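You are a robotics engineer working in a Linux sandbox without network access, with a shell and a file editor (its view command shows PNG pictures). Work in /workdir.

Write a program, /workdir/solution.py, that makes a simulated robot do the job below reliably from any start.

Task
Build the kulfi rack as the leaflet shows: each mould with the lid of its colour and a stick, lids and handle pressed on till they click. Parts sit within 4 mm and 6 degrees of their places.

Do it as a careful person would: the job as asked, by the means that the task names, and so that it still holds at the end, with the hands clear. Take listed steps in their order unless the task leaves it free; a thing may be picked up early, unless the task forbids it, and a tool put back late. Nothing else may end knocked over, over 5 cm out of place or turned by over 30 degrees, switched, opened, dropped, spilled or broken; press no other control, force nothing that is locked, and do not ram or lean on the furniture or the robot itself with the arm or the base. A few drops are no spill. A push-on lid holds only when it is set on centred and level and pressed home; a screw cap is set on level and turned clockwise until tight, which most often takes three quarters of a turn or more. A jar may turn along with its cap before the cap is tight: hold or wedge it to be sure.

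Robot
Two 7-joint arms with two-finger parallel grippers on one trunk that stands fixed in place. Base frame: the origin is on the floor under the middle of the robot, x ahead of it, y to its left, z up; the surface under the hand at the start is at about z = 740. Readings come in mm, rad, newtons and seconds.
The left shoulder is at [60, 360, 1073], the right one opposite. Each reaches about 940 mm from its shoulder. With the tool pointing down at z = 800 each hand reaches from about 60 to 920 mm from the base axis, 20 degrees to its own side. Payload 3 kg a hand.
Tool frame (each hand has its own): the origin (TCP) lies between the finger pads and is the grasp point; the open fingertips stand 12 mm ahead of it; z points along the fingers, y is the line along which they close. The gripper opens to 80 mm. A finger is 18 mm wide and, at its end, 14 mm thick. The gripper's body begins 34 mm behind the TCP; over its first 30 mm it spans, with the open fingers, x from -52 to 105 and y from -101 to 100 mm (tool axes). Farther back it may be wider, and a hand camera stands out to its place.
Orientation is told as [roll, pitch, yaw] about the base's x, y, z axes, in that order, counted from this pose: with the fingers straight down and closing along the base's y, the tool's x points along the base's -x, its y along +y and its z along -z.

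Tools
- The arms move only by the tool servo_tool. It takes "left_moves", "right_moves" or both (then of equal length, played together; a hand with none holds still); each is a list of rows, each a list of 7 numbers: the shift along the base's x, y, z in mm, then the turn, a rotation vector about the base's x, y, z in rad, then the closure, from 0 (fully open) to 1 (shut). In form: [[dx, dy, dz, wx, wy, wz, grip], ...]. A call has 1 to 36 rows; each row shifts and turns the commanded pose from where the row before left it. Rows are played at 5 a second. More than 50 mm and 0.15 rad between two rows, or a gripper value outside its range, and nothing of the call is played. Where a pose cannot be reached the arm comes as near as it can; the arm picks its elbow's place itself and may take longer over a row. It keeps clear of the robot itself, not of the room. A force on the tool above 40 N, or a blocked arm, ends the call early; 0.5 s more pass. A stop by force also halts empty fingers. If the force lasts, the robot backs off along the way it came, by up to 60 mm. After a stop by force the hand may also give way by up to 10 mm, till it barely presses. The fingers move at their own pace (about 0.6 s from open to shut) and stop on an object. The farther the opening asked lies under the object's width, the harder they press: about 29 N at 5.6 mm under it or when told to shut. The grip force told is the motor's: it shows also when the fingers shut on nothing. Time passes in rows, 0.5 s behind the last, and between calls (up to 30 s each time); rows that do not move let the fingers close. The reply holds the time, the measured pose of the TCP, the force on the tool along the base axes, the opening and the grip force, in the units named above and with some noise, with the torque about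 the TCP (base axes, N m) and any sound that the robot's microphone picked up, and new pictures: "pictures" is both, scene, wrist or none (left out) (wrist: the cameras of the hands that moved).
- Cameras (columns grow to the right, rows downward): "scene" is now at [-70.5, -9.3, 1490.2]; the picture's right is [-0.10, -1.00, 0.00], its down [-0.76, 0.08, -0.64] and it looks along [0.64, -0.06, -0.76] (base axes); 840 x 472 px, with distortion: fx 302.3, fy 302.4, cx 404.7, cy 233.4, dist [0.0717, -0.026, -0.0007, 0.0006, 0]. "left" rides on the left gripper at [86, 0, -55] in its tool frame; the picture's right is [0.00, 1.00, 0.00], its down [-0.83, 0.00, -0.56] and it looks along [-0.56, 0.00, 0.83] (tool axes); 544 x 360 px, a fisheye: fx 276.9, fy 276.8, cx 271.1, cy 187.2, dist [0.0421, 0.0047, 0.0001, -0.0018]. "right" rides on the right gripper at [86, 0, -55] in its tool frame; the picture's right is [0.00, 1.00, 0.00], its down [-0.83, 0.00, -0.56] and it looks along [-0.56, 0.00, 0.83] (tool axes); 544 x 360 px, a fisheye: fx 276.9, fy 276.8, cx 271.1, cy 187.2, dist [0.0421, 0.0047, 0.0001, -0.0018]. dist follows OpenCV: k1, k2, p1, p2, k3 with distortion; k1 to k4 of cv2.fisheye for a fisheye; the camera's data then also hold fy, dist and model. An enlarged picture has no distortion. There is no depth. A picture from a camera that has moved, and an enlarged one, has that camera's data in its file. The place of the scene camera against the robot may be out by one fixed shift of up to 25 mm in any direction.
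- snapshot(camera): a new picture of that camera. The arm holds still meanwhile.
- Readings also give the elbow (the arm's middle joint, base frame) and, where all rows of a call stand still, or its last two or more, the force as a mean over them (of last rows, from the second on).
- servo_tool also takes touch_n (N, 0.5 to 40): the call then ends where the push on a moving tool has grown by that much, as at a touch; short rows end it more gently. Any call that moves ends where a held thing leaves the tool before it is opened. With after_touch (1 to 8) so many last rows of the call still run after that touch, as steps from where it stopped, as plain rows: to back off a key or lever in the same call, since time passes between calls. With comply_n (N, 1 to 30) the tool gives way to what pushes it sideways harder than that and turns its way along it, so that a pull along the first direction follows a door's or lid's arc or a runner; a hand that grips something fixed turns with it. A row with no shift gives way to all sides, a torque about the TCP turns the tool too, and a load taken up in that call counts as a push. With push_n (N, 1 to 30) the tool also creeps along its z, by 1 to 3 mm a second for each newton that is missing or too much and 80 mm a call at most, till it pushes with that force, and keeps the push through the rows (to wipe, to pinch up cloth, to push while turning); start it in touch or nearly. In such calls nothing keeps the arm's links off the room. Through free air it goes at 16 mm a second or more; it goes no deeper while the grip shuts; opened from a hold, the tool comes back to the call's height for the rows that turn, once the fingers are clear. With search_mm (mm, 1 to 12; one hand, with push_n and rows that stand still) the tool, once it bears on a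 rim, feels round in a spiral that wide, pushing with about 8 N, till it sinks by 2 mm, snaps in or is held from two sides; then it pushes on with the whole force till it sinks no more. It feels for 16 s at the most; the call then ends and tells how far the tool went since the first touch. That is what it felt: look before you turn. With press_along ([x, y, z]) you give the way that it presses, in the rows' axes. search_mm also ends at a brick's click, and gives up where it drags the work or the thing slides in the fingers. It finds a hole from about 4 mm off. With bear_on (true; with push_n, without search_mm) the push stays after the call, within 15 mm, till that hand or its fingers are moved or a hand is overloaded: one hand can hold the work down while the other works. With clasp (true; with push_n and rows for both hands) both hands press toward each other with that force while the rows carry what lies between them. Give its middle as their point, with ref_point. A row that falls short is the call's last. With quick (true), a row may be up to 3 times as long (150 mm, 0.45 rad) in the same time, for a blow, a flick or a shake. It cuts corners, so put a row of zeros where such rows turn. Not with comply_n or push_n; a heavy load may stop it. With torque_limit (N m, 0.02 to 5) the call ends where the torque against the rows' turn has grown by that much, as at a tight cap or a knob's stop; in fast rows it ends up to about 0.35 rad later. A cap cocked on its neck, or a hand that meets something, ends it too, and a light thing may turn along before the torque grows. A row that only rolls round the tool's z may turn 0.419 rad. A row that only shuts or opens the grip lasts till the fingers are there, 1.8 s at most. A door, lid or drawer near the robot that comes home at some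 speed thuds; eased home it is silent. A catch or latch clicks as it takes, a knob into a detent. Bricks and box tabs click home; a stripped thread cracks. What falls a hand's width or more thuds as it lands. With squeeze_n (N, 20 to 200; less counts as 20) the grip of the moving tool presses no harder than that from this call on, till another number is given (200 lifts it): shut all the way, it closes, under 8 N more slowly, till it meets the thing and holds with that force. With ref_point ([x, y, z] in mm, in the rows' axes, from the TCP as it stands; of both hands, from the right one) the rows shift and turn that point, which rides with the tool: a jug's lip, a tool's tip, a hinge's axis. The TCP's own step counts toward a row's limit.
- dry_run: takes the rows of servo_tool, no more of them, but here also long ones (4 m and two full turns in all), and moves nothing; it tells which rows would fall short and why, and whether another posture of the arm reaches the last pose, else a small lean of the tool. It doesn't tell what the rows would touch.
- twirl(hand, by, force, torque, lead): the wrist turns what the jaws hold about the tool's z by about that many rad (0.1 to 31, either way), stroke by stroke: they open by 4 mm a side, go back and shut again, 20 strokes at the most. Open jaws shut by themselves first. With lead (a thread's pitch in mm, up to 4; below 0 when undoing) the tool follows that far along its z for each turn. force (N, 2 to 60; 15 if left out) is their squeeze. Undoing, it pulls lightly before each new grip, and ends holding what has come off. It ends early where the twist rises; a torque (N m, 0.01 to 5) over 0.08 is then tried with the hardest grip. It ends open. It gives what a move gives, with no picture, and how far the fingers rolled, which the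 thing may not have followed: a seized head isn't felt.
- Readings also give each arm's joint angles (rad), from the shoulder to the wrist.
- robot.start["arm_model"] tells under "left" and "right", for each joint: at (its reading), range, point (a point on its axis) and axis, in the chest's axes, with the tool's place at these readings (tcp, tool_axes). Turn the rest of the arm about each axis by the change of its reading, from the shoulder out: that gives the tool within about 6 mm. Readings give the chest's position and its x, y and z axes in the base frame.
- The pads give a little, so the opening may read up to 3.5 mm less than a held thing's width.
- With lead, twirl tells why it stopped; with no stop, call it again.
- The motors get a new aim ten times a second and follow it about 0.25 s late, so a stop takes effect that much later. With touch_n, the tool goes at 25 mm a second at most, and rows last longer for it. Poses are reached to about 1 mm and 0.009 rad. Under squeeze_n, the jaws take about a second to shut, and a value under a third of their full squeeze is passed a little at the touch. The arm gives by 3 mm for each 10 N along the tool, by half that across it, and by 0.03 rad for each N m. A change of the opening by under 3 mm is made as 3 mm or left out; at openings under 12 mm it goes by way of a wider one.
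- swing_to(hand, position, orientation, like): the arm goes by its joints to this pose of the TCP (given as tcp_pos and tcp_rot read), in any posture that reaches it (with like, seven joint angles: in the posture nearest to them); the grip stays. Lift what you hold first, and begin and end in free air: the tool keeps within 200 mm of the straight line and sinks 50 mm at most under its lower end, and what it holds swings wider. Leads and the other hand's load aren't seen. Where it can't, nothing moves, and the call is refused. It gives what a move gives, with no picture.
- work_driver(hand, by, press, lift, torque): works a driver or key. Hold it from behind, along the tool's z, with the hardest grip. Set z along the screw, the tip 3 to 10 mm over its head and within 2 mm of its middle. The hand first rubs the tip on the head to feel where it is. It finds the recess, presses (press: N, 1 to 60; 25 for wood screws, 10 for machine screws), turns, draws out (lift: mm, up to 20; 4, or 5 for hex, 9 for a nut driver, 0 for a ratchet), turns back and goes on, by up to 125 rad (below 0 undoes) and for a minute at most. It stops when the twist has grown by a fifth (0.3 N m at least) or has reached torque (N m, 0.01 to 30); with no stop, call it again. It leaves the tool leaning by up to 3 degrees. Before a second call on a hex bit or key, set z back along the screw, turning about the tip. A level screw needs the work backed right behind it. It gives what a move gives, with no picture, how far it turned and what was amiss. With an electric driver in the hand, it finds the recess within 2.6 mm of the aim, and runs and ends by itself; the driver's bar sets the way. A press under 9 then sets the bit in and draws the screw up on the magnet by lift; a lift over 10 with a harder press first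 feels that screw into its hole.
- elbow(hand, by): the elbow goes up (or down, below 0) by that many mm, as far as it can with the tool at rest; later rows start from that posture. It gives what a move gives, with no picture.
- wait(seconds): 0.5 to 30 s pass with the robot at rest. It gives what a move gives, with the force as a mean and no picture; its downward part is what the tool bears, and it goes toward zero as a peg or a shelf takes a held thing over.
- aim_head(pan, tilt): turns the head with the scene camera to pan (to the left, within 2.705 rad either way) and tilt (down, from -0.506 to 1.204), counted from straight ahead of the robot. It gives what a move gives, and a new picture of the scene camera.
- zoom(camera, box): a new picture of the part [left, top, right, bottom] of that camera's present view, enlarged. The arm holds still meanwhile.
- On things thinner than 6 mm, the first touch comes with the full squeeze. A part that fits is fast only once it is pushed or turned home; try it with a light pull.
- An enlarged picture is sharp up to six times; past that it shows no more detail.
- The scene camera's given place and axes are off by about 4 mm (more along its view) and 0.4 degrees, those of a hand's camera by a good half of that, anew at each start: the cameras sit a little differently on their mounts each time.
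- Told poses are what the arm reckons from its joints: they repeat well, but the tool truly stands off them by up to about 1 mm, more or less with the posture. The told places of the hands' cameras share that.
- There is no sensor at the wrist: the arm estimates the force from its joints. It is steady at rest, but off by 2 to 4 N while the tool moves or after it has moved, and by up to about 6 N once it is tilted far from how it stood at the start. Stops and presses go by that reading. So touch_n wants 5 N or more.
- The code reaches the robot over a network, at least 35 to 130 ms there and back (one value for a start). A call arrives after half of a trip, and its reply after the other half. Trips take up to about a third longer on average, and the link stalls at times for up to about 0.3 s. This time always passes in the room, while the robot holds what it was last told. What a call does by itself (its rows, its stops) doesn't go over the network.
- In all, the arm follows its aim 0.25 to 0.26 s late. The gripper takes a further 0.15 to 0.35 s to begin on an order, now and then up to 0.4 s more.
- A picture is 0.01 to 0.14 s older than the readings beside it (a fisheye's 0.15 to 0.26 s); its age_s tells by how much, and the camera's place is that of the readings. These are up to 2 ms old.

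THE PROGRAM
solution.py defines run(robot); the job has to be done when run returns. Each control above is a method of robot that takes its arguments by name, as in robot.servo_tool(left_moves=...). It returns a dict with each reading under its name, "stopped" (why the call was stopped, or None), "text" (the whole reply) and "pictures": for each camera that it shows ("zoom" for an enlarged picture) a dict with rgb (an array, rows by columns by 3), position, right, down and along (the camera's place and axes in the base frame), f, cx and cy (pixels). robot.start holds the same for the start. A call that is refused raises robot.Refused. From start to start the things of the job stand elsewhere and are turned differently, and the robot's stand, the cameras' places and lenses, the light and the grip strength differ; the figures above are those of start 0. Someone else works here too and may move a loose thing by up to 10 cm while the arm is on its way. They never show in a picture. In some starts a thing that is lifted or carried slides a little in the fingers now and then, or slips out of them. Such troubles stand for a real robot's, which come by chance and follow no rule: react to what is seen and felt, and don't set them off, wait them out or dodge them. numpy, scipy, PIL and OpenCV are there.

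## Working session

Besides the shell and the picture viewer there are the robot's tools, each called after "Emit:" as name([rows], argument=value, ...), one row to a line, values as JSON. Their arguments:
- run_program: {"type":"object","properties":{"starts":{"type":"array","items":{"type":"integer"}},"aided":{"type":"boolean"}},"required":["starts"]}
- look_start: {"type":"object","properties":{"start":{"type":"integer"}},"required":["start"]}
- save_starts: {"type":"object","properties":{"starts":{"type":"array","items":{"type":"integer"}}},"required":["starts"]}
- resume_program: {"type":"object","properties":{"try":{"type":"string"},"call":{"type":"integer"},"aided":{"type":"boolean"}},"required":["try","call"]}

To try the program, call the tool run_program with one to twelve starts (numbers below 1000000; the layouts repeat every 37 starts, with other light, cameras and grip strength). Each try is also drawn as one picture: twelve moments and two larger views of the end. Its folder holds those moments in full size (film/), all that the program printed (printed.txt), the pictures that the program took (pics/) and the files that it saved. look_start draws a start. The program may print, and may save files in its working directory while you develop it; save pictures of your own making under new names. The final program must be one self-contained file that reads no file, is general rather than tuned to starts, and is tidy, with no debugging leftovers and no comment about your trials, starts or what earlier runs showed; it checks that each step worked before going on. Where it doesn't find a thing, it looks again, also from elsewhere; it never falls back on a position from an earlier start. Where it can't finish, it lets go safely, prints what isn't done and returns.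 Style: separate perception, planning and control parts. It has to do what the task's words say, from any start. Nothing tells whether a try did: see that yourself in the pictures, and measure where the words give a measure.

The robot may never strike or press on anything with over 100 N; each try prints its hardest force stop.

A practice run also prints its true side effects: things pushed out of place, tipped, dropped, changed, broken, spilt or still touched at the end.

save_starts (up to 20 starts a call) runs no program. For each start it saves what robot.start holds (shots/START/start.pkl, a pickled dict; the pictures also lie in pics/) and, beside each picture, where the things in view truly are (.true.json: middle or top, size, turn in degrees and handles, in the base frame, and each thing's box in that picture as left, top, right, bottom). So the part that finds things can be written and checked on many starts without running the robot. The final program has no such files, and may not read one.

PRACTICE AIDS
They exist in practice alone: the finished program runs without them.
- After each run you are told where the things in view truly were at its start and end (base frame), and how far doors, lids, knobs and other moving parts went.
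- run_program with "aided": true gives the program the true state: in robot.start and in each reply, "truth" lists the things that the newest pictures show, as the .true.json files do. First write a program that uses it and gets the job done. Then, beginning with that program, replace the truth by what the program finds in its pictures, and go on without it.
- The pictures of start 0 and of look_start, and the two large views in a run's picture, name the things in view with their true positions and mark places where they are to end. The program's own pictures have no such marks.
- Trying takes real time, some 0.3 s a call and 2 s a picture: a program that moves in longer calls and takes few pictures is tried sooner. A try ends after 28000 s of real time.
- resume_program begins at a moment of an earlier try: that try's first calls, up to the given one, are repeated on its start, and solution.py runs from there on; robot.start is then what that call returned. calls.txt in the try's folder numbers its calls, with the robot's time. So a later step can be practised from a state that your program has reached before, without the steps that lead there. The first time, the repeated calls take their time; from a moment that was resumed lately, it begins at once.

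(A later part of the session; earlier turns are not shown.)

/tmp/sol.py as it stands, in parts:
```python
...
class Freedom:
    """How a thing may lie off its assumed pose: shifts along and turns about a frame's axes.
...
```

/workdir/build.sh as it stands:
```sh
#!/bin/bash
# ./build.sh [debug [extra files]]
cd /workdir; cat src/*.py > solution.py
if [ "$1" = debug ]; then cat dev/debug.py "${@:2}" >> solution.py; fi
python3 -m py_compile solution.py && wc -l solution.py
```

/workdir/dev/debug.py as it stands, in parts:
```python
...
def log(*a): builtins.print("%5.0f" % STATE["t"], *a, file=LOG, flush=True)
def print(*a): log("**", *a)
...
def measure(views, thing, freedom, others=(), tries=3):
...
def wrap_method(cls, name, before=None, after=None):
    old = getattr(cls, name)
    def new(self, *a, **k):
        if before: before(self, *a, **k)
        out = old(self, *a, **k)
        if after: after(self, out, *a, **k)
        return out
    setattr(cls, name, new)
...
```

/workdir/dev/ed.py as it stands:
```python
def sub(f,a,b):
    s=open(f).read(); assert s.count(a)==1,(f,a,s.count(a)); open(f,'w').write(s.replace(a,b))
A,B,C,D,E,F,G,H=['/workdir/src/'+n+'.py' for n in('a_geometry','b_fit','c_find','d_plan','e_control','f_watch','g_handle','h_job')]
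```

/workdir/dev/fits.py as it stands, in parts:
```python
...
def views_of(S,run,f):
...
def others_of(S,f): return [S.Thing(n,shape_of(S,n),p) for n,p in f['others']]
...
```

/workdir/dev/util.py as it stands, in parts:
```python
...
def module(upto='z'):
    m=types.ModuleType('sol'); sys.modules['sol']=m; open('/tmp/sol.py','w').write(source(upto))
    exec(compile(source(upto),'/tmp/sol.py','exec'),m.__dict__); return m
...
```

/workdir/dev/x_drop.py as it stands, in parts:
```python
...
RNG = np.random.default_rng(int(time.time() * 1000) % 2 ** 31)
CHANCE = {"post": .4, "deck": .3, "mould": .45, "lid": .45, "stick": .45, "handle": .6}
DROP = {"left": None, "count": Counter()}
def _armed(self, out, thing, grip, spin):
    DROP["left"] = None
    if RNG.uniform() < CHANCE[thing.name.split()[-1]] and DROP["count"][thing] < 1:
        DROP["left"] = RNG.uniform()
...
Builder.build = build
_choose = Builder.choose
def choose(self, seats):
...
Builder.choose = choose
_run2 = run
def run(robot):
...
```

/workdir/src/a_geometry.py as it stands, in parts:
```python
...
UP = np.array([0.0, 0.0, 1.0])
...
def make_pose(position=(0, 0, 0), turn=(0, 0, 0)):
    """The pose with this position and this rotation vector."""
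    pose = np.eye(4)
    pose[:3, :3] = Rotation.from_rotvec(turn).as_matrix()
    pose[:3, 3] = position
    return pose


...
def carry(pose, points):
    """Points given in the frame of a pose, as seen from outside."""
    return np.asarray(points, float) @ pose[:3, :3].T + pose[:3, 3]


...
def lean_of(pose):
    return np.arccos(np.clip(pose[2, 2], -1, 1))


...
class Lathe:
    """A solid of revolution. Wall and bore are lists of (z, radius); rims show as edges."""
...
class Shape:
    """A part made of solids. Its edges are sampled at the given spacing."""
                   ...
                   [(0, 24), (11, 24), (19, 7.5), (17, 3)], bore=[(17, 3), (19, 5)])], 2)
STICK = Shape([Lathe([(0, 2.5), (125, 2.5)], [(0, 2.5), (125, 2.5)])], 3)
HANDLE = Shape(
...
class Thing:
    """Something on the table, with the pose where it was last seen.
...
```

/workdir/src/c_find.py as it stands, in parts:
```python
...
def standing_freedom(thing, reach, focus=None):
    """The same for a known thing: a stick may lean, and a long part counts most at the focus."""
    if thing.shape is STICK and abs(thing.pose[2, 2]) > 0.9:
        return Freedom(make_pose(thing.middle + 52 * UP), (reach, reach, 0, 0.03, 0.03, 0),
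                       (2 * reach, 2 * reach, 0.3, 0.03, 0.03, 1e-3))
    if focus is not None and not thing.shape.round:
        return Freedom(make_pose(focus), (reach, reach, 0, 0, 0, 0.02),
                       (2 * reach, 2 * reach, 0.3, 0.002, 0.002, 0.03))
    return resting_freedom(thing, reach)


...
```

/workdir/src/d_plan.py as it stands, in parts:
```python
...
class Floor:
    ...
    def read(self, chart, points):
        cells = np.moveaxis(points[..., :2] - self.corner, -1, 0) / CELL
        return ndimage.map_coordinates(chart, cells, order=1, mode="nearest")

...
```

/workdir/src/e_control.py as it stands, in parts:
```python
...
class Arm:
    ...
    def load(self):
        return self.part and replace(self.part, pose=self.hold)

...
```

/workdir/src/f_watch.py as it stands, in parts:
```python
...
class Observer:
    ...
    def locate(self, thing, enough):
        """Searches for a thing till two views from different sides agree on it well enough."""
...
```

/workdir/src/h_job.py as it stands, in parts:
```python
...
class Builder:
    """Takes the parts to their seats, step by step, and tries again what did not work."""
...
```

```bash
cd /workdir; awk '$1>=1215 && $1<=1295' runs/029_start35/log.txt | cut -c1-190; grep -n "sees_in_place stick" runs/029_start35/log.txt | head -2
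```

```text
 1216    #550 l 7 {'touch_n': 9} [506.6 422.8 872.6] [  0.1   0.9 -66.7] F [0.6 1.3 7.1] gap 4.8
 1217    #551 l 3  [506.5 422.6 873.6] [  0.1   0.9 -66.7] F [ 1.3  0.5 -0.4] gap 4.8
 1218    #552 l 3  [506.6 422.6 873.6] [  0.1   0.9 -66.7] F [ 1.2  0.4 -0.1] gap 21.8
 1220    #553 l 5  [506.2 422.9 901.2] [  0.1   0.9 -66.7] F [ 1.2  0.  -0.6] gap 21.8
 1221    #554 l 3  [506.8 422.9 919. ] [  0.1   0.9 -66.7] F [ 0.8 -0.3 -1.2] gap 21.8
 1221  fit196 sees_in_place stick q0.82 d [-0.3  1.3 -0.2] lean 0.1 dyaw 0.0 ERR [0.  0.9 0.3] tilt 0
 1221 STEP green stick l+0:0 [583.9  93.8 810.5]
 1226    #557 l 16  [584.2  93.9 910.1] [ -0.1  -0.1 -70.4] F [1.4 1.5 0.5] gap 49.8
 1226  fit197 sight stick q0.52 d [ -2.2 -10.4  -0. ] lean 0.3 dyaw 0.0 ERR [ -2.2 -10.6   0.5] tilt 0
 1228    #559 l 3  [581.5  83.3 894.2] [ -0.1  -0.1 -70.4] F [1.9 1.2 0.7] gap 21.8
 1230    #560 l 6 {'touch_n': 10} [582.   83.7 865.5] [ -0.1  -0.1 -70.4] F [ 1.6  0.2 -0.2] gap 21.8
 1231    #561 l 2  [582.   83.8 865.6] [ -0.1  -0.1 -70.4] F [ 1.6  0.2 -0.1] gap 21.8
 1232    #562 l 3  [582.   83.8 865.6] [ -0.1  -0.1 -70.4] F [ 1.8  0.3 -0.2] gap 0.0
 1234    #563 l 3  [582.   83.8 865.6] [ -0.1  -0.1 -70.4] F [ 1.8  0.2 -0.2] gap 21.9
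 1234 ** green stick: the fingers closed to 0 mm, not on the stick
 1236    #564 l 5  [581.6  83.7 894.4] [ -0.1  -0.1 -70.4] F [0.3 0.3 0.7] gap 21.9
 1236 ** locate holder [564.5  74.2 764.8]
 1238    #565 wait
 1240    #567 l 6  [557.5 113.7 974.8] [ -0.2   0.  -80. ] F [ 0.1 -0.5  0.6] gap 80.1
 1240  fit198 guess holder q0.51 d [-1.1  0.2 -0.3] lean 0.1 dyaw 0.7
 1240  fit199 guess holder q0.51 d [-1.1  0.2 -0.4] lean 0.1 dyaw 0.7
 1240  fit200 find holder q0.20 d [ 2.1 -7.5 -0.2] lean 0.1 dyaw 0.2
 1240  fit201 find holder q0.51 d [ 1.9 -7.4 -0.4] lean 0.0 dyaw 0.5
 1245    #570 l 4  [556.5 113.3 974.8] [ -0.2   0.  -80. ] F [-0.1 -0.6  0.9] gap 80.1
 1245  fit202 inspect holder q0.42 d [ 0.1 -0.3 -0.1] lean 0.1 dyaw 0.3
 1250    #573 l 16  [525.6  88.  974.9] [  0.   -0.1 -20.1] F [ 1.5  0.5 -0.1] gap 80.1
 1250  fit203 confirm holder q0.41 d [ 0.1  0.  -0.1] lean 0.0 dyaw -0.0
 1250  fit204 confirm holder q0.42 d [ 0.   0.2 -0.2] lean 0.6 dyaw -0.5
 1250 ** located holder True [563.5  74.1 764.2] lean 0
 1250 ** locate stick [581.8  83.4 810.5]
 1254    #575 wait
 1258    #577 l 16  [574.2 122.4 975. ] [  0.    0.  -79.9] F [ 0.8 -0.5 -0.6] gap 80.1
 1258  fit205 guess stick q0.60 d [-3.4  1.8  0. ] lean 1.5 dyaw -0.0 ERR [ -4.8 -10.6  -1. ] tilt 3
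 1258  fit206 find stick q0.36 d [ 9.4 11.1 -0. ] lean 90.0 dyaw -179.9 ERR [171.7  14.5 -68.5] tilt 1
 1258  fit207 find stick q0.35 d [ 6.8 -9.8  0. ] lean 90.0 dyaw -179.3 ERR [172.5  25.1 -68.5] tilt 1
 1258  fit208 find stick q0.23 d [-3.1  7.2 -0. ] lean 90.0 dyaw 177.5 ERR [-41.4 -17.4 -68.5] tilt 2
 1258  fit209 find stick q0.32 d [-7.9 -0.2  0. ] lean 90.0 dyaw -1.0 ERR [ -9.1  52.8 -68.5] tilt 3
 1258  fit210 find stick q0.51 d [ 6.2 -3.3  0. ] lean 90.0 dyaw 179.9 ERR [ 14.4 -90.9 -68.5] tilt 1
 1258  fit211 find stick q0.32 d [-8.5 -4.3  0. ] lean 90.0 dyaw 178.3 ERR [163.3  16.7 -68.5] tilt 2
 1262    #580 l 4  [570.4 124.4 975. ] [  0.    0.  -79.9] F [ 1.8  0.2 -0.7] gap 80.1
 1262  fit212 inspect stick q0.53 d [ 6.7 -2.5  0. ] lean 1.0 dyaw 0.0 ERR [  2.  -13.2  -1. ] tilt 3
 1266    #583 l 16  [546.7  97.2 975. ] [  0.1  -0.1 -20.2] F [1.8 0.7 0. ] gap 80.1
 1266  fit213 confirm stick q0.33 d [-1.2  7.   0. ] lean 0.8 dyaw 0.0 ERR [ 0.8 -6.2 -1. ] tilt 3
 1266  fit214 confirm stick q0.47 d [-1.7  8.4 14.3] lean 2.9 dyaw 0.0 ERR [ 0.3 -4.7 13.3] tilt 3
 1271    #586 l 16  [597.1 -28.4 974.8] [ -0.3   0.  -79.7] F [ 1.5 -0.1  0.4] gap 80.1
 1271  fit215 inspect stick q0.13 d [13.   0.4  0. ] lean 90.0 dyaw 6.6 ERR [ 27.4 -90.5 -68.5] tilt 1
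 1276    #589 l 16  [543.9  97.2 975.2] [  0.2  -0.2 -20. ] F [ 1.3  0.4 -0.2] gap 80.1
 1276  fit216 guess stick q0.53 d [ 6.9 11.   0. ] lean 2.1 dyaw 0.0 ERR [ 5.5 -1.4 -1. ] tilt 3
 1276  fit217 find stick q0.43 d [ 3.1 12.2  0. ] lean 90.0 dyaw -176.8 ERR [202.4  49.2 -68.5] tilt 1
 1276  fit218 find stick q0.42 d [-0.4 12.   0. ] lean 90.0 dyaw 3.2 ERR [169.9  13.9 -68.5] tilt 2
 1276  fit219 find stick q0.57 d [-8.2  1.2  0. ] lean 90.0 dyaw -8.1 ERR [ 52.1 -13.9 -68.5] tilt 3
 1276  fit220 find stick q0.70 d [-8.1  6.8  0. ] lean 90.0 dyaw 174.3 ERR [ 40.7   5.2 -68.5] tilt 1
 1276  fit221 find stick q0.74 d [-3.4  1.8  0. ] lean 90.0 dyaw -2.9 ERR [ 32.3  -9.8 -68.5] tilt 3
 1276  fit222 find stick q0.33 d [-12.8  10.7  -0. ] lean 90.0 dyaw -174.6 ERR [186.4  23.2 -68.5] tilt 1
 1280    #592 l 12  [594.6 120.5 974.9] [  0.    0.1 -60. ] F [ 2.1  1.5 -0.3] gap 80.1
 1280  fit223 inspect stick q0.04 d [-1.1 -6.   0. ] lean 90.0 dyaw -0.3 ERR [ 31.3 -15.8 -68.5] tilt 3
 1283    #595 l 5  [567.4 129.3 975.3] [  0.    0.  -59.9] F [ 2.   0.1 -0.1] gap 80.1
 1283  fit224 inspect stick q0.79 d [-7.2  3.3  0. ] lean 1.5 dyaw -0.0 ERR [-1.7  1.9 -1. ] tilt 3
 1287    #598 l 16  [600.2 132.1 975.2] [  -0.3    0.  -120.2] F [ 1.1  0.8 -0.4] gap 80.1
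 1287  fit225 confirm stick q0.67 d [ 1. -2. -0.] lean 2.8 dyaw -0.0 ERR [-0.7 -0.1 -1. ] tilt 3
 1287  fit226 confirm stick q0.70 d [ 1.2 -2.4 -5. ] lean 3.0 dyaw -0.0 ERR [-0.5 -0.5 -6. ] tilt 3
 1287 ** located stick True [581.3  95.9 810. ] lean 3
 1287  fit227 sight holder q0.42 d [ 0.   0.1 -0.1] lean 0.1 dyaw -0.5
 1287 STEP green stick l+0:0 [586.   58.1 809.9]
 1292    #602 l 12  [586.1  58.  909.6] [  0.    0.1 -77.7] F [ 1.3  1.1 -0.4] gap 50.0
 1292  fit228 sight stick q0.75 d [-2.2  0.4  0. ] lean 2.2 dyaw 0.0 ERR [-0.2  0.5 -1. ] tilt 2
 1294    #604 l 3  [582.   58.4 893.5] [  2.4  -0.1 -77.7] F [ 1.3  0.1 -0.3] gap 21.9
582: 1135  fit186 sees_in_place stick q0.88 d [-1.1 -1.4 -0.1] lean 0.1 dyaw 0.0 ERR [-0.9 -0.7  0.4] tilt 0
629: 1221  fit196 sees_in_place stick q0.82 d [-0.3  1.3 -0.2] lean 0.1 dyaw 0.0 ERR [0.  0.9 0.3] tilt 0
```

```bash
cd /workdir/dev; cat fits.py; python3 fits.py 029_start35 197 205 212 228
```

```text
from util import *
import pickle, os
def shape_of(S,name):
    return dict(post=S.POST,deck=S.DECK,mould=S.MOULD,lid=S.LID,stick=S.STICK,base=S.BASE,handle=S.HANDLE,holder=S.HOLDER,leaflet=S.LEAFLET,prop=S.LEAFLET_PROP,wall=S.WALL,tray=S.TRAY)[name.split()[-1]]
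_idx={}
def views_of(S,run,f):
    if run not in _idx:
        _idx[run]=[(p,json.load(open(p))) for p in sorted(glob.glob(run+'/pics/*.json')) if 'true' not in p]
    out=[]
    for n,(pos,ff,cam) in enumerate(zip(f['positions'],f['fs'],f['cams'])):
        c=[(np.abs(np.array(d['position'])-pos).sum()+abs(d['f']-ff)+(abs(d['cx']-f['cxs'][n][0])+abs(d['cy']-f['cxs'][n][1])),p) for p,d in _idx[run]]
        c.sort(key=lambda a:a[0]); best=[p for e,p in c if e<c[0][0]+1e-6]
        v=S.View(load(best[min(n,len(best)-1)][:-5]),fingers=[S.Fingers(*x) for x in f['fingers'][n]]); v.pose=cam; out.append(v)
    return out
def others_of(S,f): return [S.Thing(n,shape_of(S,n),p) for n,p in f['others']]
def get(S,run,i):
    f=pickle.load(open(run+'/fits.pkl','rb'))[i]; W=S.World(); t=W.add(f['name'],shape_of(S,f['name']),f['pose'],f['colour'])
    for n,p in f['riders']: W.add(n,shape_of(S,n),t.pose@p,carrier=t)
    return f,views_of(S,run,f),W.assembly(t),others_of(S,f)
if __name__=='__main__':
    S=module(); ims=[]
    for a in sys.argv[1:]:
        if 'start' in a: run='/workdir/runs/'+a; continue
        f,vs,t,o=get(S,run,int(a))
        for v in vs: ims.append(draw(S,v,[(t,o)],2,'%s %s %s q%.2f'%(run.split('start')[1],a,t.name,f['q']),crop=490))
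    sheet(ims,3)Traceback (most recent call last):
  File "/workdir/dev/fits.py", line 24, in <module>
    f,vs,t,o=get(S,run,int(a))
             ~~~^^^^^^^^^^^^^^
  File "/workdir/dev/fits.py", line 17, in get
    f=pickle.load(open(run+'/fits.pkl','rb'))[i]; W=S.World(); t=W.add(f['name'],shape_of(S,f['name']),f['pose'],f['colour'])
                                                                                 ~~~~~~~~^^^^^^^^^^^^^
  File "/workdir/dev/fits.py", line 4, in shape_of
    return dict(post=S.POST,deck=S.DECK,mould=S.MOULD,lid=S.LID,stick=S.STICK,base=S.BASE,handle=S.HANDLE,holder=S.HOLDER,leaflet=S.LEAFLET,prop=S.LEAFLET_PROP,wall=S.WALL,tray=S.TRAY)[name.split()[-1]]
                                                                                                                                                                     ^^^^^^
AttributeError: module 'sol' has no attribute 'WALL'
```

View /tmp/m.png

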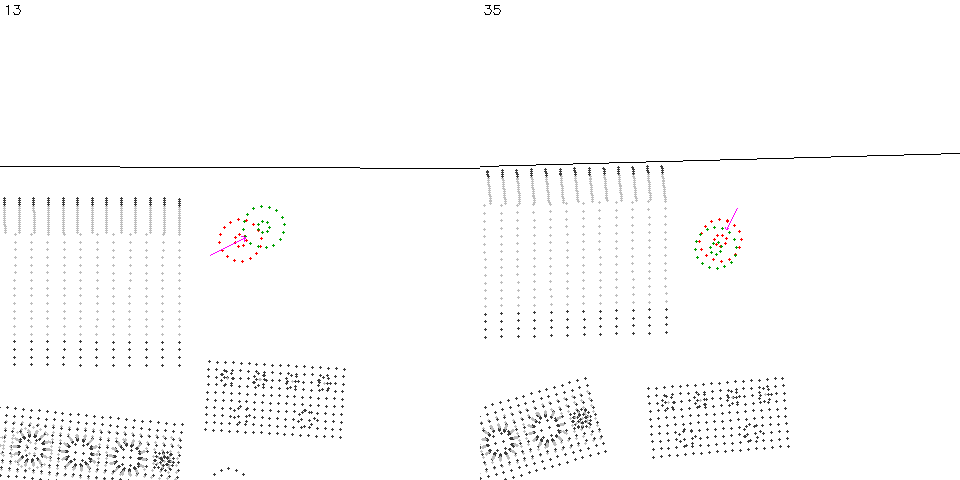

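```bash
cd /workdir/dev; sed -i 's/wall=S.WALL,//' fits.py; python3 fits.py 029_start35 197 205 212 228
```

```text
(no output)
```

View /tmp/m.png

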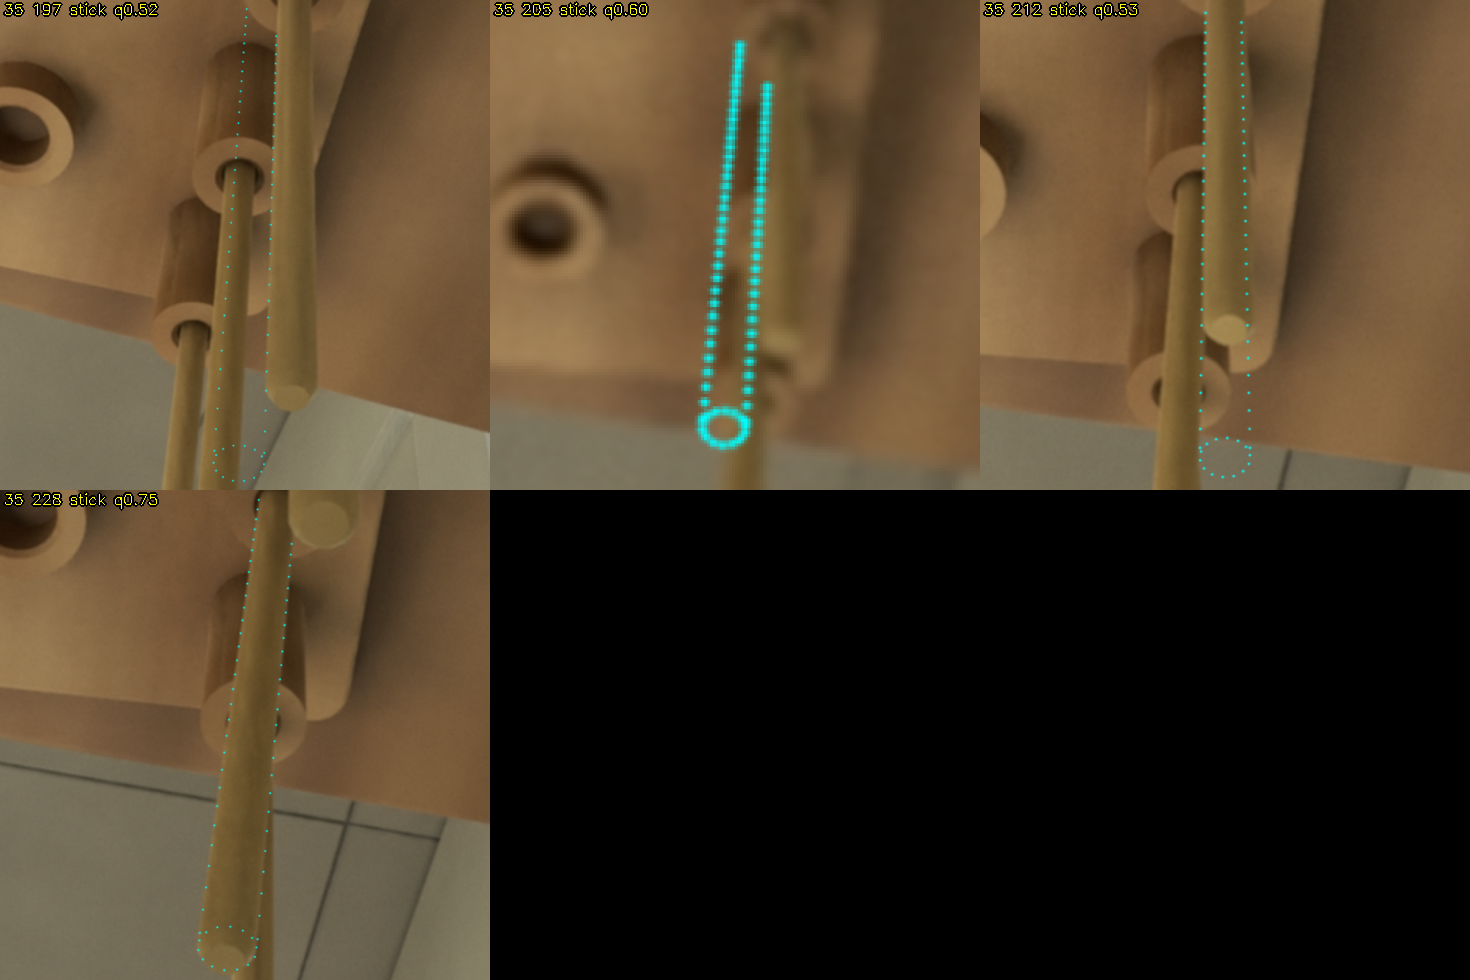

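```bash
cd /workdir/dev; cat > refit.py <<'E'
from fits import *
import re
def recorded(runs,who,key):
    for run in sorted(sum([glob.glob('/workdir/runs/'+r+'_start*') for r in runs],[])):
        try: F=pickle.load(open(run+'/fits.pkl','rb'))
        except FileNotFoundError: continue
        for l in open(run+'/log.txt'):
            m=re.search(r' fit(\d+) (\w+) ',l)
            if m and m[2]==who and F[int(m[1])]['name'].endswith(key): yield run,int(m[1]),F[int(m[1])]
E
cat > t35.py <<'E'
from refit import *
S=module()
new=S.Shape([S.Lathe([(0,1.6),(1.5,2.5),(123.5,2.5),(125,1.6)],[(0,1.6),(1.5,2.5),(123.5,2.5),(125,1.6)])],3)
new2=S.Shape([S.Lathe([(0,1.6),(1.5,2.5),(123.5,2.5),(125,1.6)],[(0,1.6),(125,1.6)])],3)
R=[]
for run,i,f in recorded(['026','028','029'],'sight','stick'):
    if f['truth'] is None or abs(f['before'][2,2])<.9: continue
    vs=views_of(S,run,f); o=others_of(S,f); row=[]
    for shape,mode in((S.STICK,0),(S.STICK,1),(new,1),(new2,1)):
        t=S.Thing('stick',shape,f['before'])
        fr=S.Freedom(*f['freedom']) if mode==0 else S.Freedom(S.make_pose(t.middle-45*S.UP),(4,4,0,.06,.06,0),(3,3,.3,.04,.04,1e-3))
        fit=S.measure(vs,t,fr,o); e=S.carry(fit.pose,(0,0,62.5))-f['truth']['centre']; row+=[fit.quality,np.hypot(*e[:2]),S.lean_of(fit.pose)/S.DEG-f['truth']['tilt']]
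    R.append(row)
    if max(row[1::3])>2: print(run[-12:],i,np.array(row))
R=np.array(R); print(len(R)); print(np.median(abs(R),0)); print(R.min(0)); print(abs(R).max(0))
E
python3 t35.py
```

```text
/026_start27 160 [0.78 2.07 0.06 0.78 1.35 0.56 0.76 0.36 0.36 0.77 0.38 0.4 ]
/026_start29 179 [0.88 0.97 0.12 0.88 0.85 0.08 0.86 0.87 0.43 0.78 2.09 1.42]
/026_start30 144 [0.81 0.73 0.11 0.76 0.92 0.52 0.73 2.19 1.35 0.85 0.63 0.2 ]
/026_start32 151 [0.87 2.54 0.22 0.88 1.49 1.11 0.84 2.32 1.73 0.89 2.3  1.71]
/028_start13 197 [ 0.75  0.97 -0.21  0.79  3.52 -0.6   0.82  2.95 -0.68  0.85  2.93 -0.68]
s/029_start0 200 [0.82 1.96 0.23 0.82 2.18 0.1  0.83 1.55 0.43 0.87 1.53 0.43]
/029_start35 197 [ 0.52 10.8   0.25  0.39  2.12  1.84  0.77  0.39  0.16  0.81  0.39  0.17]
/029_start35 233 [ 0.5   6.18 -0.39  0.71  0.89  0.06  0.68  0.29 -0.43  0.72  0.29 -0.44]
58
[0.85 0.87 0.14 0.84 0.85 0.26 0.84 0.6  0.38 0.87 0.61 0.4 ]
[ 0.5   0.06 -1.53  0.39  0.03 -0.88  0.62  0.14 -0.68  0.66  0.17 -0.68]
[ 0.92 10.8   1.53  0.92  3.52  1.84  0.91  2.95  1.73  0.95  2.93  1.71]
```

```bash
cd /workdir/dev; python3 - <<'E'
from ed import *
sub(A,'STICK = Shape([Lathe([(0, 2.5), (125, 2.5)], [(0, 2.5), (125, 2.5)])], 3)','STICK = Shape([Lathe([(0, 1.6), (1.5, 2.5), (123.5, 2.5), (125, 1.6)], [(0, 1.6), (125, 1.6)])], 3)')
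sub(C,'''        return Freedom(make_pose(thing.middle + 52 * UP), (reach, reach, 0, 0.03, 0.03, 0),
                       (2 * reach, 2 * reach, 0.3, 0.03, 0.03, 1e-3))''','''        return Freedom(make_pose(thing.middle - 45 * UP), (reach / 2, reach / 2, 0, 0.06, 0.06, 0),
                       (reach / 2.5, reach / 2.5, 0.3, 0.04, 0.04, 1e-3))''')
s=open('x_drop.py').read()
a=s.index('_choose = Builder.choose'); b=s.index('_run2 = run')
s=s[:a]+'''_choose = Builder.choose_rake
def choose_rake(self, seats):
    try: return _choose(self, seats)
    except Setback:
        for s in seats: s.patience = 0
        raise
Builder.choose_rake = choose_rake
'''+s[b:]
s=s.replace('CHANCE = {"post": .4, "deck": .3, "mould": .45, "lid": .45, "stick": .45, "handle": .6}','CHANCE = {"post": .3, "deck": .25, "mould": .3, "lid": .3, "stick": .3, "handle": .7}')
s=s.replace('DROP["count"][thing] < 1:','DROP["count"][thing] < 1 and not STATE.get("raking"):')
s+='''wrap_method(Builder, "rake_out", before=lambda s, t, p: STATE.update(raking=True))
wrap_method(Builder, "attempt", before=lambda s, seats: STATE.update(raking=False))
'''
open('x_drop.py','w').write(s)
E
cat > ev.sh <<'E'
#!/bin/bash
# events of a run
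for d in /workdir/runs/$1_start${2:-*}; do echo "== ${d##*/} $(tail -1 $d/log.txt)"; grep -E "\*\*|SERIES" $d/log.txt | grep -vE "untwist|locate[d ]|slipped out" | sed 's/  */ /g; s/\*\* //' | cut -c1-${3:-130}; done
E
chmod +x ev.sh; cd ..; rm -rf dev/src_v30; cp -r src dev/src_v30; ./build.sh debug dev/x_drop.py
```

```text
2811 solution.py
```

Emit:
run_program(starts=[2,3,5,7,9,12], aided=true)

```text
start 2: the program ran to its end; ended at 4092 s after 1699 calls; force stops 0; side effects: ku lid2 on the floor; picture: runs/030_start2/film.png
truly, at the start (base frame, mm): kulfi rack base middle [702.0, 68.0, 753.0], turned -136.0 degrees; rack post middle [638.0, -142.0, 782.0], turned -148.0 degrees; rack post middle [577.0, -181.0, 782.0], turned -148.0 degrees; holed deck middle [586.0, 162.0, 762.0], turned -135.0 degrees; orange kulfi mould middle [816.0, 249.0, 782.0], turned -162.0 degrees; bamboo stick middle [675.0, -166.0, 810.0], turned -148.0 degrees; green kulfi mould middle [867.0, 310.0, 782.0], turned -9.0 degrees; bamboo stick middle [644.0, -186.0, 810.0], turned -148.0 degrees; pink kulfi mould middle [754.0, 315.0, 782.0], turned 54.0 degrees; bamboo stick middle [614.0, -205.0, 810.0], turned -148.0 degrees; purple kulfi mould middle [872.0, 203.0, 782.0], turned 14.0 degrees; bamboo stick middle [583.0, -224.0, 810.0], turned -148.0 degrees; orange mould lid middle [412.0, -72.0, 749.0], turned 168.0 degrees; green mould lid middle [487.0, -15.0, 749.0], turned -89.0 degrees; pink mould lid middle [485.0, -136.0, 749.0], turned -103.0 degrees; purple mould lid middle [555.0, -74.0, 749.0], turned -134.0 degrees
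truly, at the end (base frame, mm):

start 3: the program ran to its end; ended at 791 s after 417 calls; force stops 0; side effects: none; picture: runs/030_start3/film.png
truly, at the start (base frame, mm): kulfi rack base middle [640.0, -87.0, 753.0], turned -129.0 degrees; rack post middle [471.0, -239.0, 782.0], turned -104.0 degrees; rack post middle [454.0, -309.0, 782.0], turned -104.0 degrees; holed deck middle [535.0, 9.0, 762.0], turned -135.0 degrees; orange kulfi mould middle [705.0, 120.0, 782.0], turned -86.0 degrees; bamboo stick middle [514.0, -231.0, 810.0], turned -104.0 degrees; green kulfi mould middle [783.0, 153.0, 782.0], turned -23.0 degrees; bamboo stick middle [506.0, -266.0, 810.0], turned -104.0 degrees; pink kulfi mould middle [813.0, 69.0, 782.0], turned 132.0 degrees; bamboo stick middle [497.0, -301.0, 810.0], turned -104.0 degrees; purple kulfi mould middle [675.0, 187.0, 782.0], turned 128.0 degrees; bamboo stick middle [488.0, -336.0, 810.0], turned -104.0 degrees; orange mould lid middle [302.0, -194.0, 749.0], turned -6.0 degrees; green mould lid middle [382.0, -221.0, 749.0], turned -45.0 degrees; pink mould lid middle [548.0, -390.0, 749.0], turned 71.0 degrees; purple mould lid middle [402.0, -132.0, 749.0], turned 16.0 degrees
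truly, at the end (base frame, mm): kulfi rack base middle [640.0, -87.0, 753.0], turned -129.0 degrees; rack post middle [718.0, 6.0, 784.0], turned 28.0 degrees; rack post middle [460.0, -309.0, 782.0], turned -112.0 degrees; holed deck middle [535.0, 9.0, 762.0], turned -135.0 degrees; orange kulfi mould middle [705.0, 120.0, 782.0], turned -86.0 degrees; bamboo stick middle [515.0, -230.0, 810.0], turned -104.0 degrees; green kulfi mould middle [783.0, 153.0, 782.0], turned -23.0 degrees; bamboo stick middle [506.0, -265.0, 810.0], turned -104.0 degrees; pink kulfi mould middle [813.0, 69.0, 782.0], turned 132.0 degrees; bamboo stick middle [497.0, -300.0, 810.0], turned -104.0 degrees; purple kulfi mould middle [675.0, 187.0, 782.0], turned 128.0 degrees; bamboo stick middle [489.0, -335.0, 810.0], turned -104.0 degrees; orange mould lid middle [302.0, -194.0, 749.0], turned -6.0 degrees; green mould lid middle [382.0, -221.0, 749.0], turned -45.0 degrees; pink mould lid middle [548.0, -390.0, 749.0], turned 71.0 degrees; purple mould lid middle [402.0, -132.0, 749.0], turned 16.0 degrees

start 5: the program ran to its end; ended at 4406 s after 1775 calls; force stops 0; side effects: none; picture: runs/030_start5/film.png
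truly, at the start (base frame, mm): kulfi rack base middle [590.0, 39.0, 753.0], turned -101.0 degrees; rack post middle [610.0, -167.0, 782.0], turned -90.0 degrees; rack post middle [610.0, -239.0, 782.0], turned -90.0 degrees; holed deck middle [420.0, 25.0, 762.0], turned -100.0 degrees; orange kulfi mould middle [545.0, 275.0, 782.0], turned -52.0 degrees; bamboo stick middle [650.0, -149.0, 810.0], turned -90.0 degrees; green kulfi mould middle [651.0, 323.0, 782.0], turned 30.0 degrees; bamboo stick middle [650.0, -185.0, 810.0], turned -90.0 degrees; pink kulfi mould middle [444.0, 277.0, 782.0], turned 163.0 degrees; bamboo stick middle [650.0, -221.0, 810.0], turned -90.0 degrees; purple kulfi mould middle [568.0, 365.0, 782.0], turned 117.0 degrees; bamboo stick middle [650.0, -257.0, 810.0], turned -90.0 degrees; orange mould lid middle [403.0, -259.0, 749.0], turned -142.0 degrees; green mould lid middle [425.0, -186.0, 749.0], turned -95.0 degrees; pink mould lid middle [509.0, -259.0, 749.0], turned 146.0 degrees; purple mould lid middle [534.0, -182.0, 749.0], turned 18.0 degrees
truly, at the end (base frame, mm): kulfi rack base middle [590.0, 39.0, 753.0], turned -101.0 degrees; rack post middle [566.0, -81.0, 784.0], turned 22.0 degrees; rack post middle [612.0, 159.0, 784.0], turned -24.0 degrees; holed deck middle [589.0, 38.0, 800.0], turned 79.0 degrees; orange kulfi mould middle [604.0, 119.0, 793.0], turned -61.0 degrees; bamboo stick middle [595.0, 66.0, 817.0], turned -74.0 degrees; green kulfi mould middle [595.0, 65.0, 792.0], turned 19.0 degrees; pink kulfi mould middle [585.0, 12.0, 795.0], turned 169.0 degrees; bamboo stick middle [519.0, 119.0, 752.0], turned -106.0 degrees; purple kulfi mould middle [575.0, -42.0, 792.0], turned 113.0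 degrees; bamboo stick middle [605.0, 119.0, 818.0], turned -140.0 degrees; orange mould lid middle [604.0, 118.0, 837.0], turned -129.0 degrees; green mould lid middle [595.0, 65.0, 837.0], turned -90.0 degrees; pink mould lid middle [574.0, 6.0, 838.0], turned 153.0 degrees; purple mould lid middle [575.0, -42.0, 837.0], turned 38.0 degrees; bow handle middle [706.0, 20.0, 789.0], turned -91.0 degrees

start 7: the program ran to its end; ended at 520 s after 239 calls; force stops 0; side effects: none; picture: runs/030_start7/film.png
truly, at the start (base frame, mm): kulfi rack base middle [654.0, -75.0, 753.0], turned -140.0 degrees; rack post middle [615.0, -314.0, 782.0], turned -128.0 degrees; rack post middle [570.0, -371.0, 782.0], turned -128.0 degrees; holed deck middle [540.0, 3.0, 762.0], turned -135.0 degrees; orange kulfi mould middle [658.0, 170.0, 782.0], turned 38.0 degrees; bamboo stick middle [657.0, -325.0, 810.0], turned -128.0 degrees; green kulfi mould middle [802.0, 170.0, 782.0], turned -34.0 degrees; bamboo stick middle [635.0, -353.0, 810.0], turned -128.0 degrees; pink kulfi mould middle [749.0, 123.0, 782.0], turned -70.0 degrees; bamboo stick middle [613.0, -382.0, 810.0], turned -128.0 degrees; purple kulfi mould middle [799.0, 45.0, 782.0], turned -46.0 degrees; bamboo stick middle [591.0, -410.0, 810.0], turned -128.0 degrees; orange mould lid middle [334.0, -208.0, 749.0], turned -162.0 degrees; green mould lid middle [384.0, -122.0, 749.0], turned 56.0 degrees; pink mould lid middle [495.0, -299.0, 749.0], turned -16.0 degrees; purple mould lid middle [481.0, -195.0, 749.0], turned -130.0 degrees
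truly, at the end (base frame, mm): kulfi rack base middle [654.0, -75.0, 753.0], turned -140.0 degrees; rack post middle [559.0, -153.0, 784.0], turned -12.0 degrees; rack post middle [748.0, 2.0, 784.0], turned -20.0 degrees; holed deck middle [653.0, -97.0, 804.0], turned -45.0 degrees; orange kulfi mould middle [658.0, 170.0, 782.0], turned 38.0 degrees; bamboo stick middle [657.0, -325.0, 810.0], turned -128.0 degrees; green kulfi mould middle [802.0, 170.0, 782.0], turned -34.0 degrees; bamboo stick middle [635.0, -354.0, 810.0], turned -128.0 degrees; pink kulfi mould middle [749.0, 123.0, 782.0], turned -70.0 degrees; bamboo stick middle [613.0, -382.0, 810.0], turned -128.0 degrees; purple kulfi mould middle [799.0, 45.0, 782.0], turned -46.0 degrees; bamboo stick middle [591.0, -410.0, 810.0], turned -128.0 degrees; orange mould lid middle [334.0, -208.0, 749.0], turned -162.0 degrees; green mould lid middle [384.0, -122.0, 749.0], turned 56.0 degrees; pink mould lid middle [495.0, -299.0, 749.0], turned -16.0 degrees; purple mould lid middle [481.0, -195.0, 749.0], turned -130.0 degrees

start 9: the program ran to its end; ended at 9828 s after 4813 calls; force stops 0; side effects: ku post1 on the floor; picture: runs/030_start9/film.png
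truly, at the start (base frame, mm): kulfi rack base middle [667.0, 35.0, 753.0], turned -135.0 degrees; rack post middle [546.0, -143.0, 782.0], turned -122.0 degrees; rack post middle [508.0, -204.0, 782.0], turned -122.0 degrees; holed deck middle [571.0, 134.0, 762.0], turned -136.0 degrees; orange kulfi mould middle [775.0, 216.0, 782.0], turned 131.0 degrees; bamboo stick middle [590.0, -149.0, 810.0], turned -122.0 degrees; green kulfi mould middle [769.0, 357.0, 782.0], turned 39.0 degrees; bamboo stick middle [571.0, -180.0, 810.0], turned -122.0 degrees; pink kulfi mould middle [884.0, 245.0, 782.0], turned -102.0 degrees; bamboo stick middle [552.0, -210.0, 810.0], turned -122.0 degrees; purple kulfi mould middle [684.0, -77.0, 782.0], turned -30.0 degrees; bamboo stick middle [533.0, -241.0, 810.0], turned -122.0 degrees; orange mould lid middle [354.0, -83.0, 749.0], turned -164.0 degrees; green mould lid middle [500.0, -64.0, 749.0], turned -55.0 degrees; pink mould lid middle [433.0, -110.0, 749.0], turned 149.0 degrees; purple mould lid middle [682.0, -273.0, 749.0], turned 82.0 degrees
truly, at the end (base frame, mm): kulfi rack base middle [667.0, 35.0, 753.0], turned -135.0 degrees; rack post middle [753.0, 121.0, 784.0], turned 134.0 degrees; rack post middle [486.0, -132.0, 9.0], turned 155.0 degrees; holed deck middle [571.0, 134.0, 762.0], turned -136.0 degrees; orange kulfi mould middle [775.0, 216.0, 782.0], turned 131.0 degrees; bamboo stick middle [611.0, -152.0, 810.0], turned 124.0 degrees; green kulfi mould middle [769.0, 357.0, 782.0], turned 39.0 degrees; bamboo stick middle [587.0, -178.0, 810.0], turned -134.0 degrees; pink kulfi mould middle [884.0, 245.0, 782.0], turned -102.0 degrees; bamboo stick middle [561.0, -206.0, 811.0], turned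 -141.0 degrees; purple kulfi mould middle [684.0, -77.0, 782.0], turned -30.0 degrees; bamboo stick middle [537.0, -228.0, 811.0], turned -126.0 degrees; orange mould lid middle [354.0, -83.0, 749.0], turned -164.0 degrees; green mould lid middle [500.0, -64.0, 749.0], turned -55.0 degrees; pink mould lid middle [433.0, -110.0, 749.0], turned 149.0 degrees; purple mould lid middle [682.0, -273.0, 749.0], turned 82.0 degrees

start 12: the program ran to its end; ended at 1221 s after 551 calls; force stops 0; side effects: ku deck on the floor; picture: runs/030_start12/film.png
truly, at the start (base frame, mm): kulfi rack base middle [690.0, -72.0, 753.0], turned -130.0 degrees; rack post middle [532.0, -234.0, 782.0], turned -136.0 degrees; rack post middle [480.0, -284.0, 782.0], turned -136.0 degrees; holed deck middle [565.0, 52.0, 762.0], turned -141.0 degrees; orange kulfi mould middle [702.0, 183.0, 782.0], turned -79.0 degrees; bamboo stick middle [572.0, -250.0, 810.0], turned -136.0 degrees; green kulfi mould middle [814.0, 91.0, 782.0], turned 173.0 degrees; bamboo stick middle [546.0, -275.0, 810.0], turned -136.0 degrees; pink kulfi mould middle [886.0, 145.0, 782.0], turned 104.0 degrees; bamboo stick middle [520.0, -300.0, 810.0], turned -136.0 degrees; purple kulfi mould middle [816.0, 207.0, 782.0], turned -149.0 degrees; bamboo stick middle [494.0, -325.0, 810.0], turned -136.0 degrees; orange mould lid middle [363.0, -179.0, 749.0], turned -30.0 degrees; green mould lid middle [501.0, -163.0, 749.0], turned 75.0 degrees; pink mould lid middle [420.0, -243.0, 749.0], turned -129.0 degrees; purple mould lid middle [624.0, -313.0, 749.0], turned 31.0 degrees
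truly, at the end (base frame, mm): kulfi rack base middle [685.0, -74.0, 753.0], turned -131.0 degrees; rack post middle [605.0, -167.0, 784.0], turned -25.0 degrees; rack post middle [766.0, 18.0, 784.0], turned 5.0 degrees; holed deck middle [604.0, 350.0, 2.0], turned 35.0 degrees; orange kulfi mould middle [702.0, 183.0, 782.0], turned -79.0 degrees; bamboo stick middle [573.0, -251.0, 810.0], turned 177.0 degrees; green kulfi mould middle [814.0, 91.0, 782.0], turned 173.0 degrees; bamboo stick middle [548.0, -279.0, 810.0], turned -135.0 degrees; pink kulfi mould middle [886.0, 145.0, 782.0], turned 104.0 degrees; bamboo stick middle [554.0, -252.0, 750.0], turned -43.0 degrees; purple kulfi mould middle [816.0, 207.0, 782.0], turned -149.0 degrees; bamboo stick middle [497.0, -329.0, 810.0], turned -135.0 degrees; orange mould lid middle [363.0, -179.0, 749.0], turned -30.0 degrees; green mould lid middle [501.0, -163.0, 749.0], turned 75.0 degrees; pink mould lid middle [420.0, -243.0, 749.0], turned -129.0 degrees; purple mould lid middle [624.0, -313.0, 749.0], turned 31.0 degrees
```

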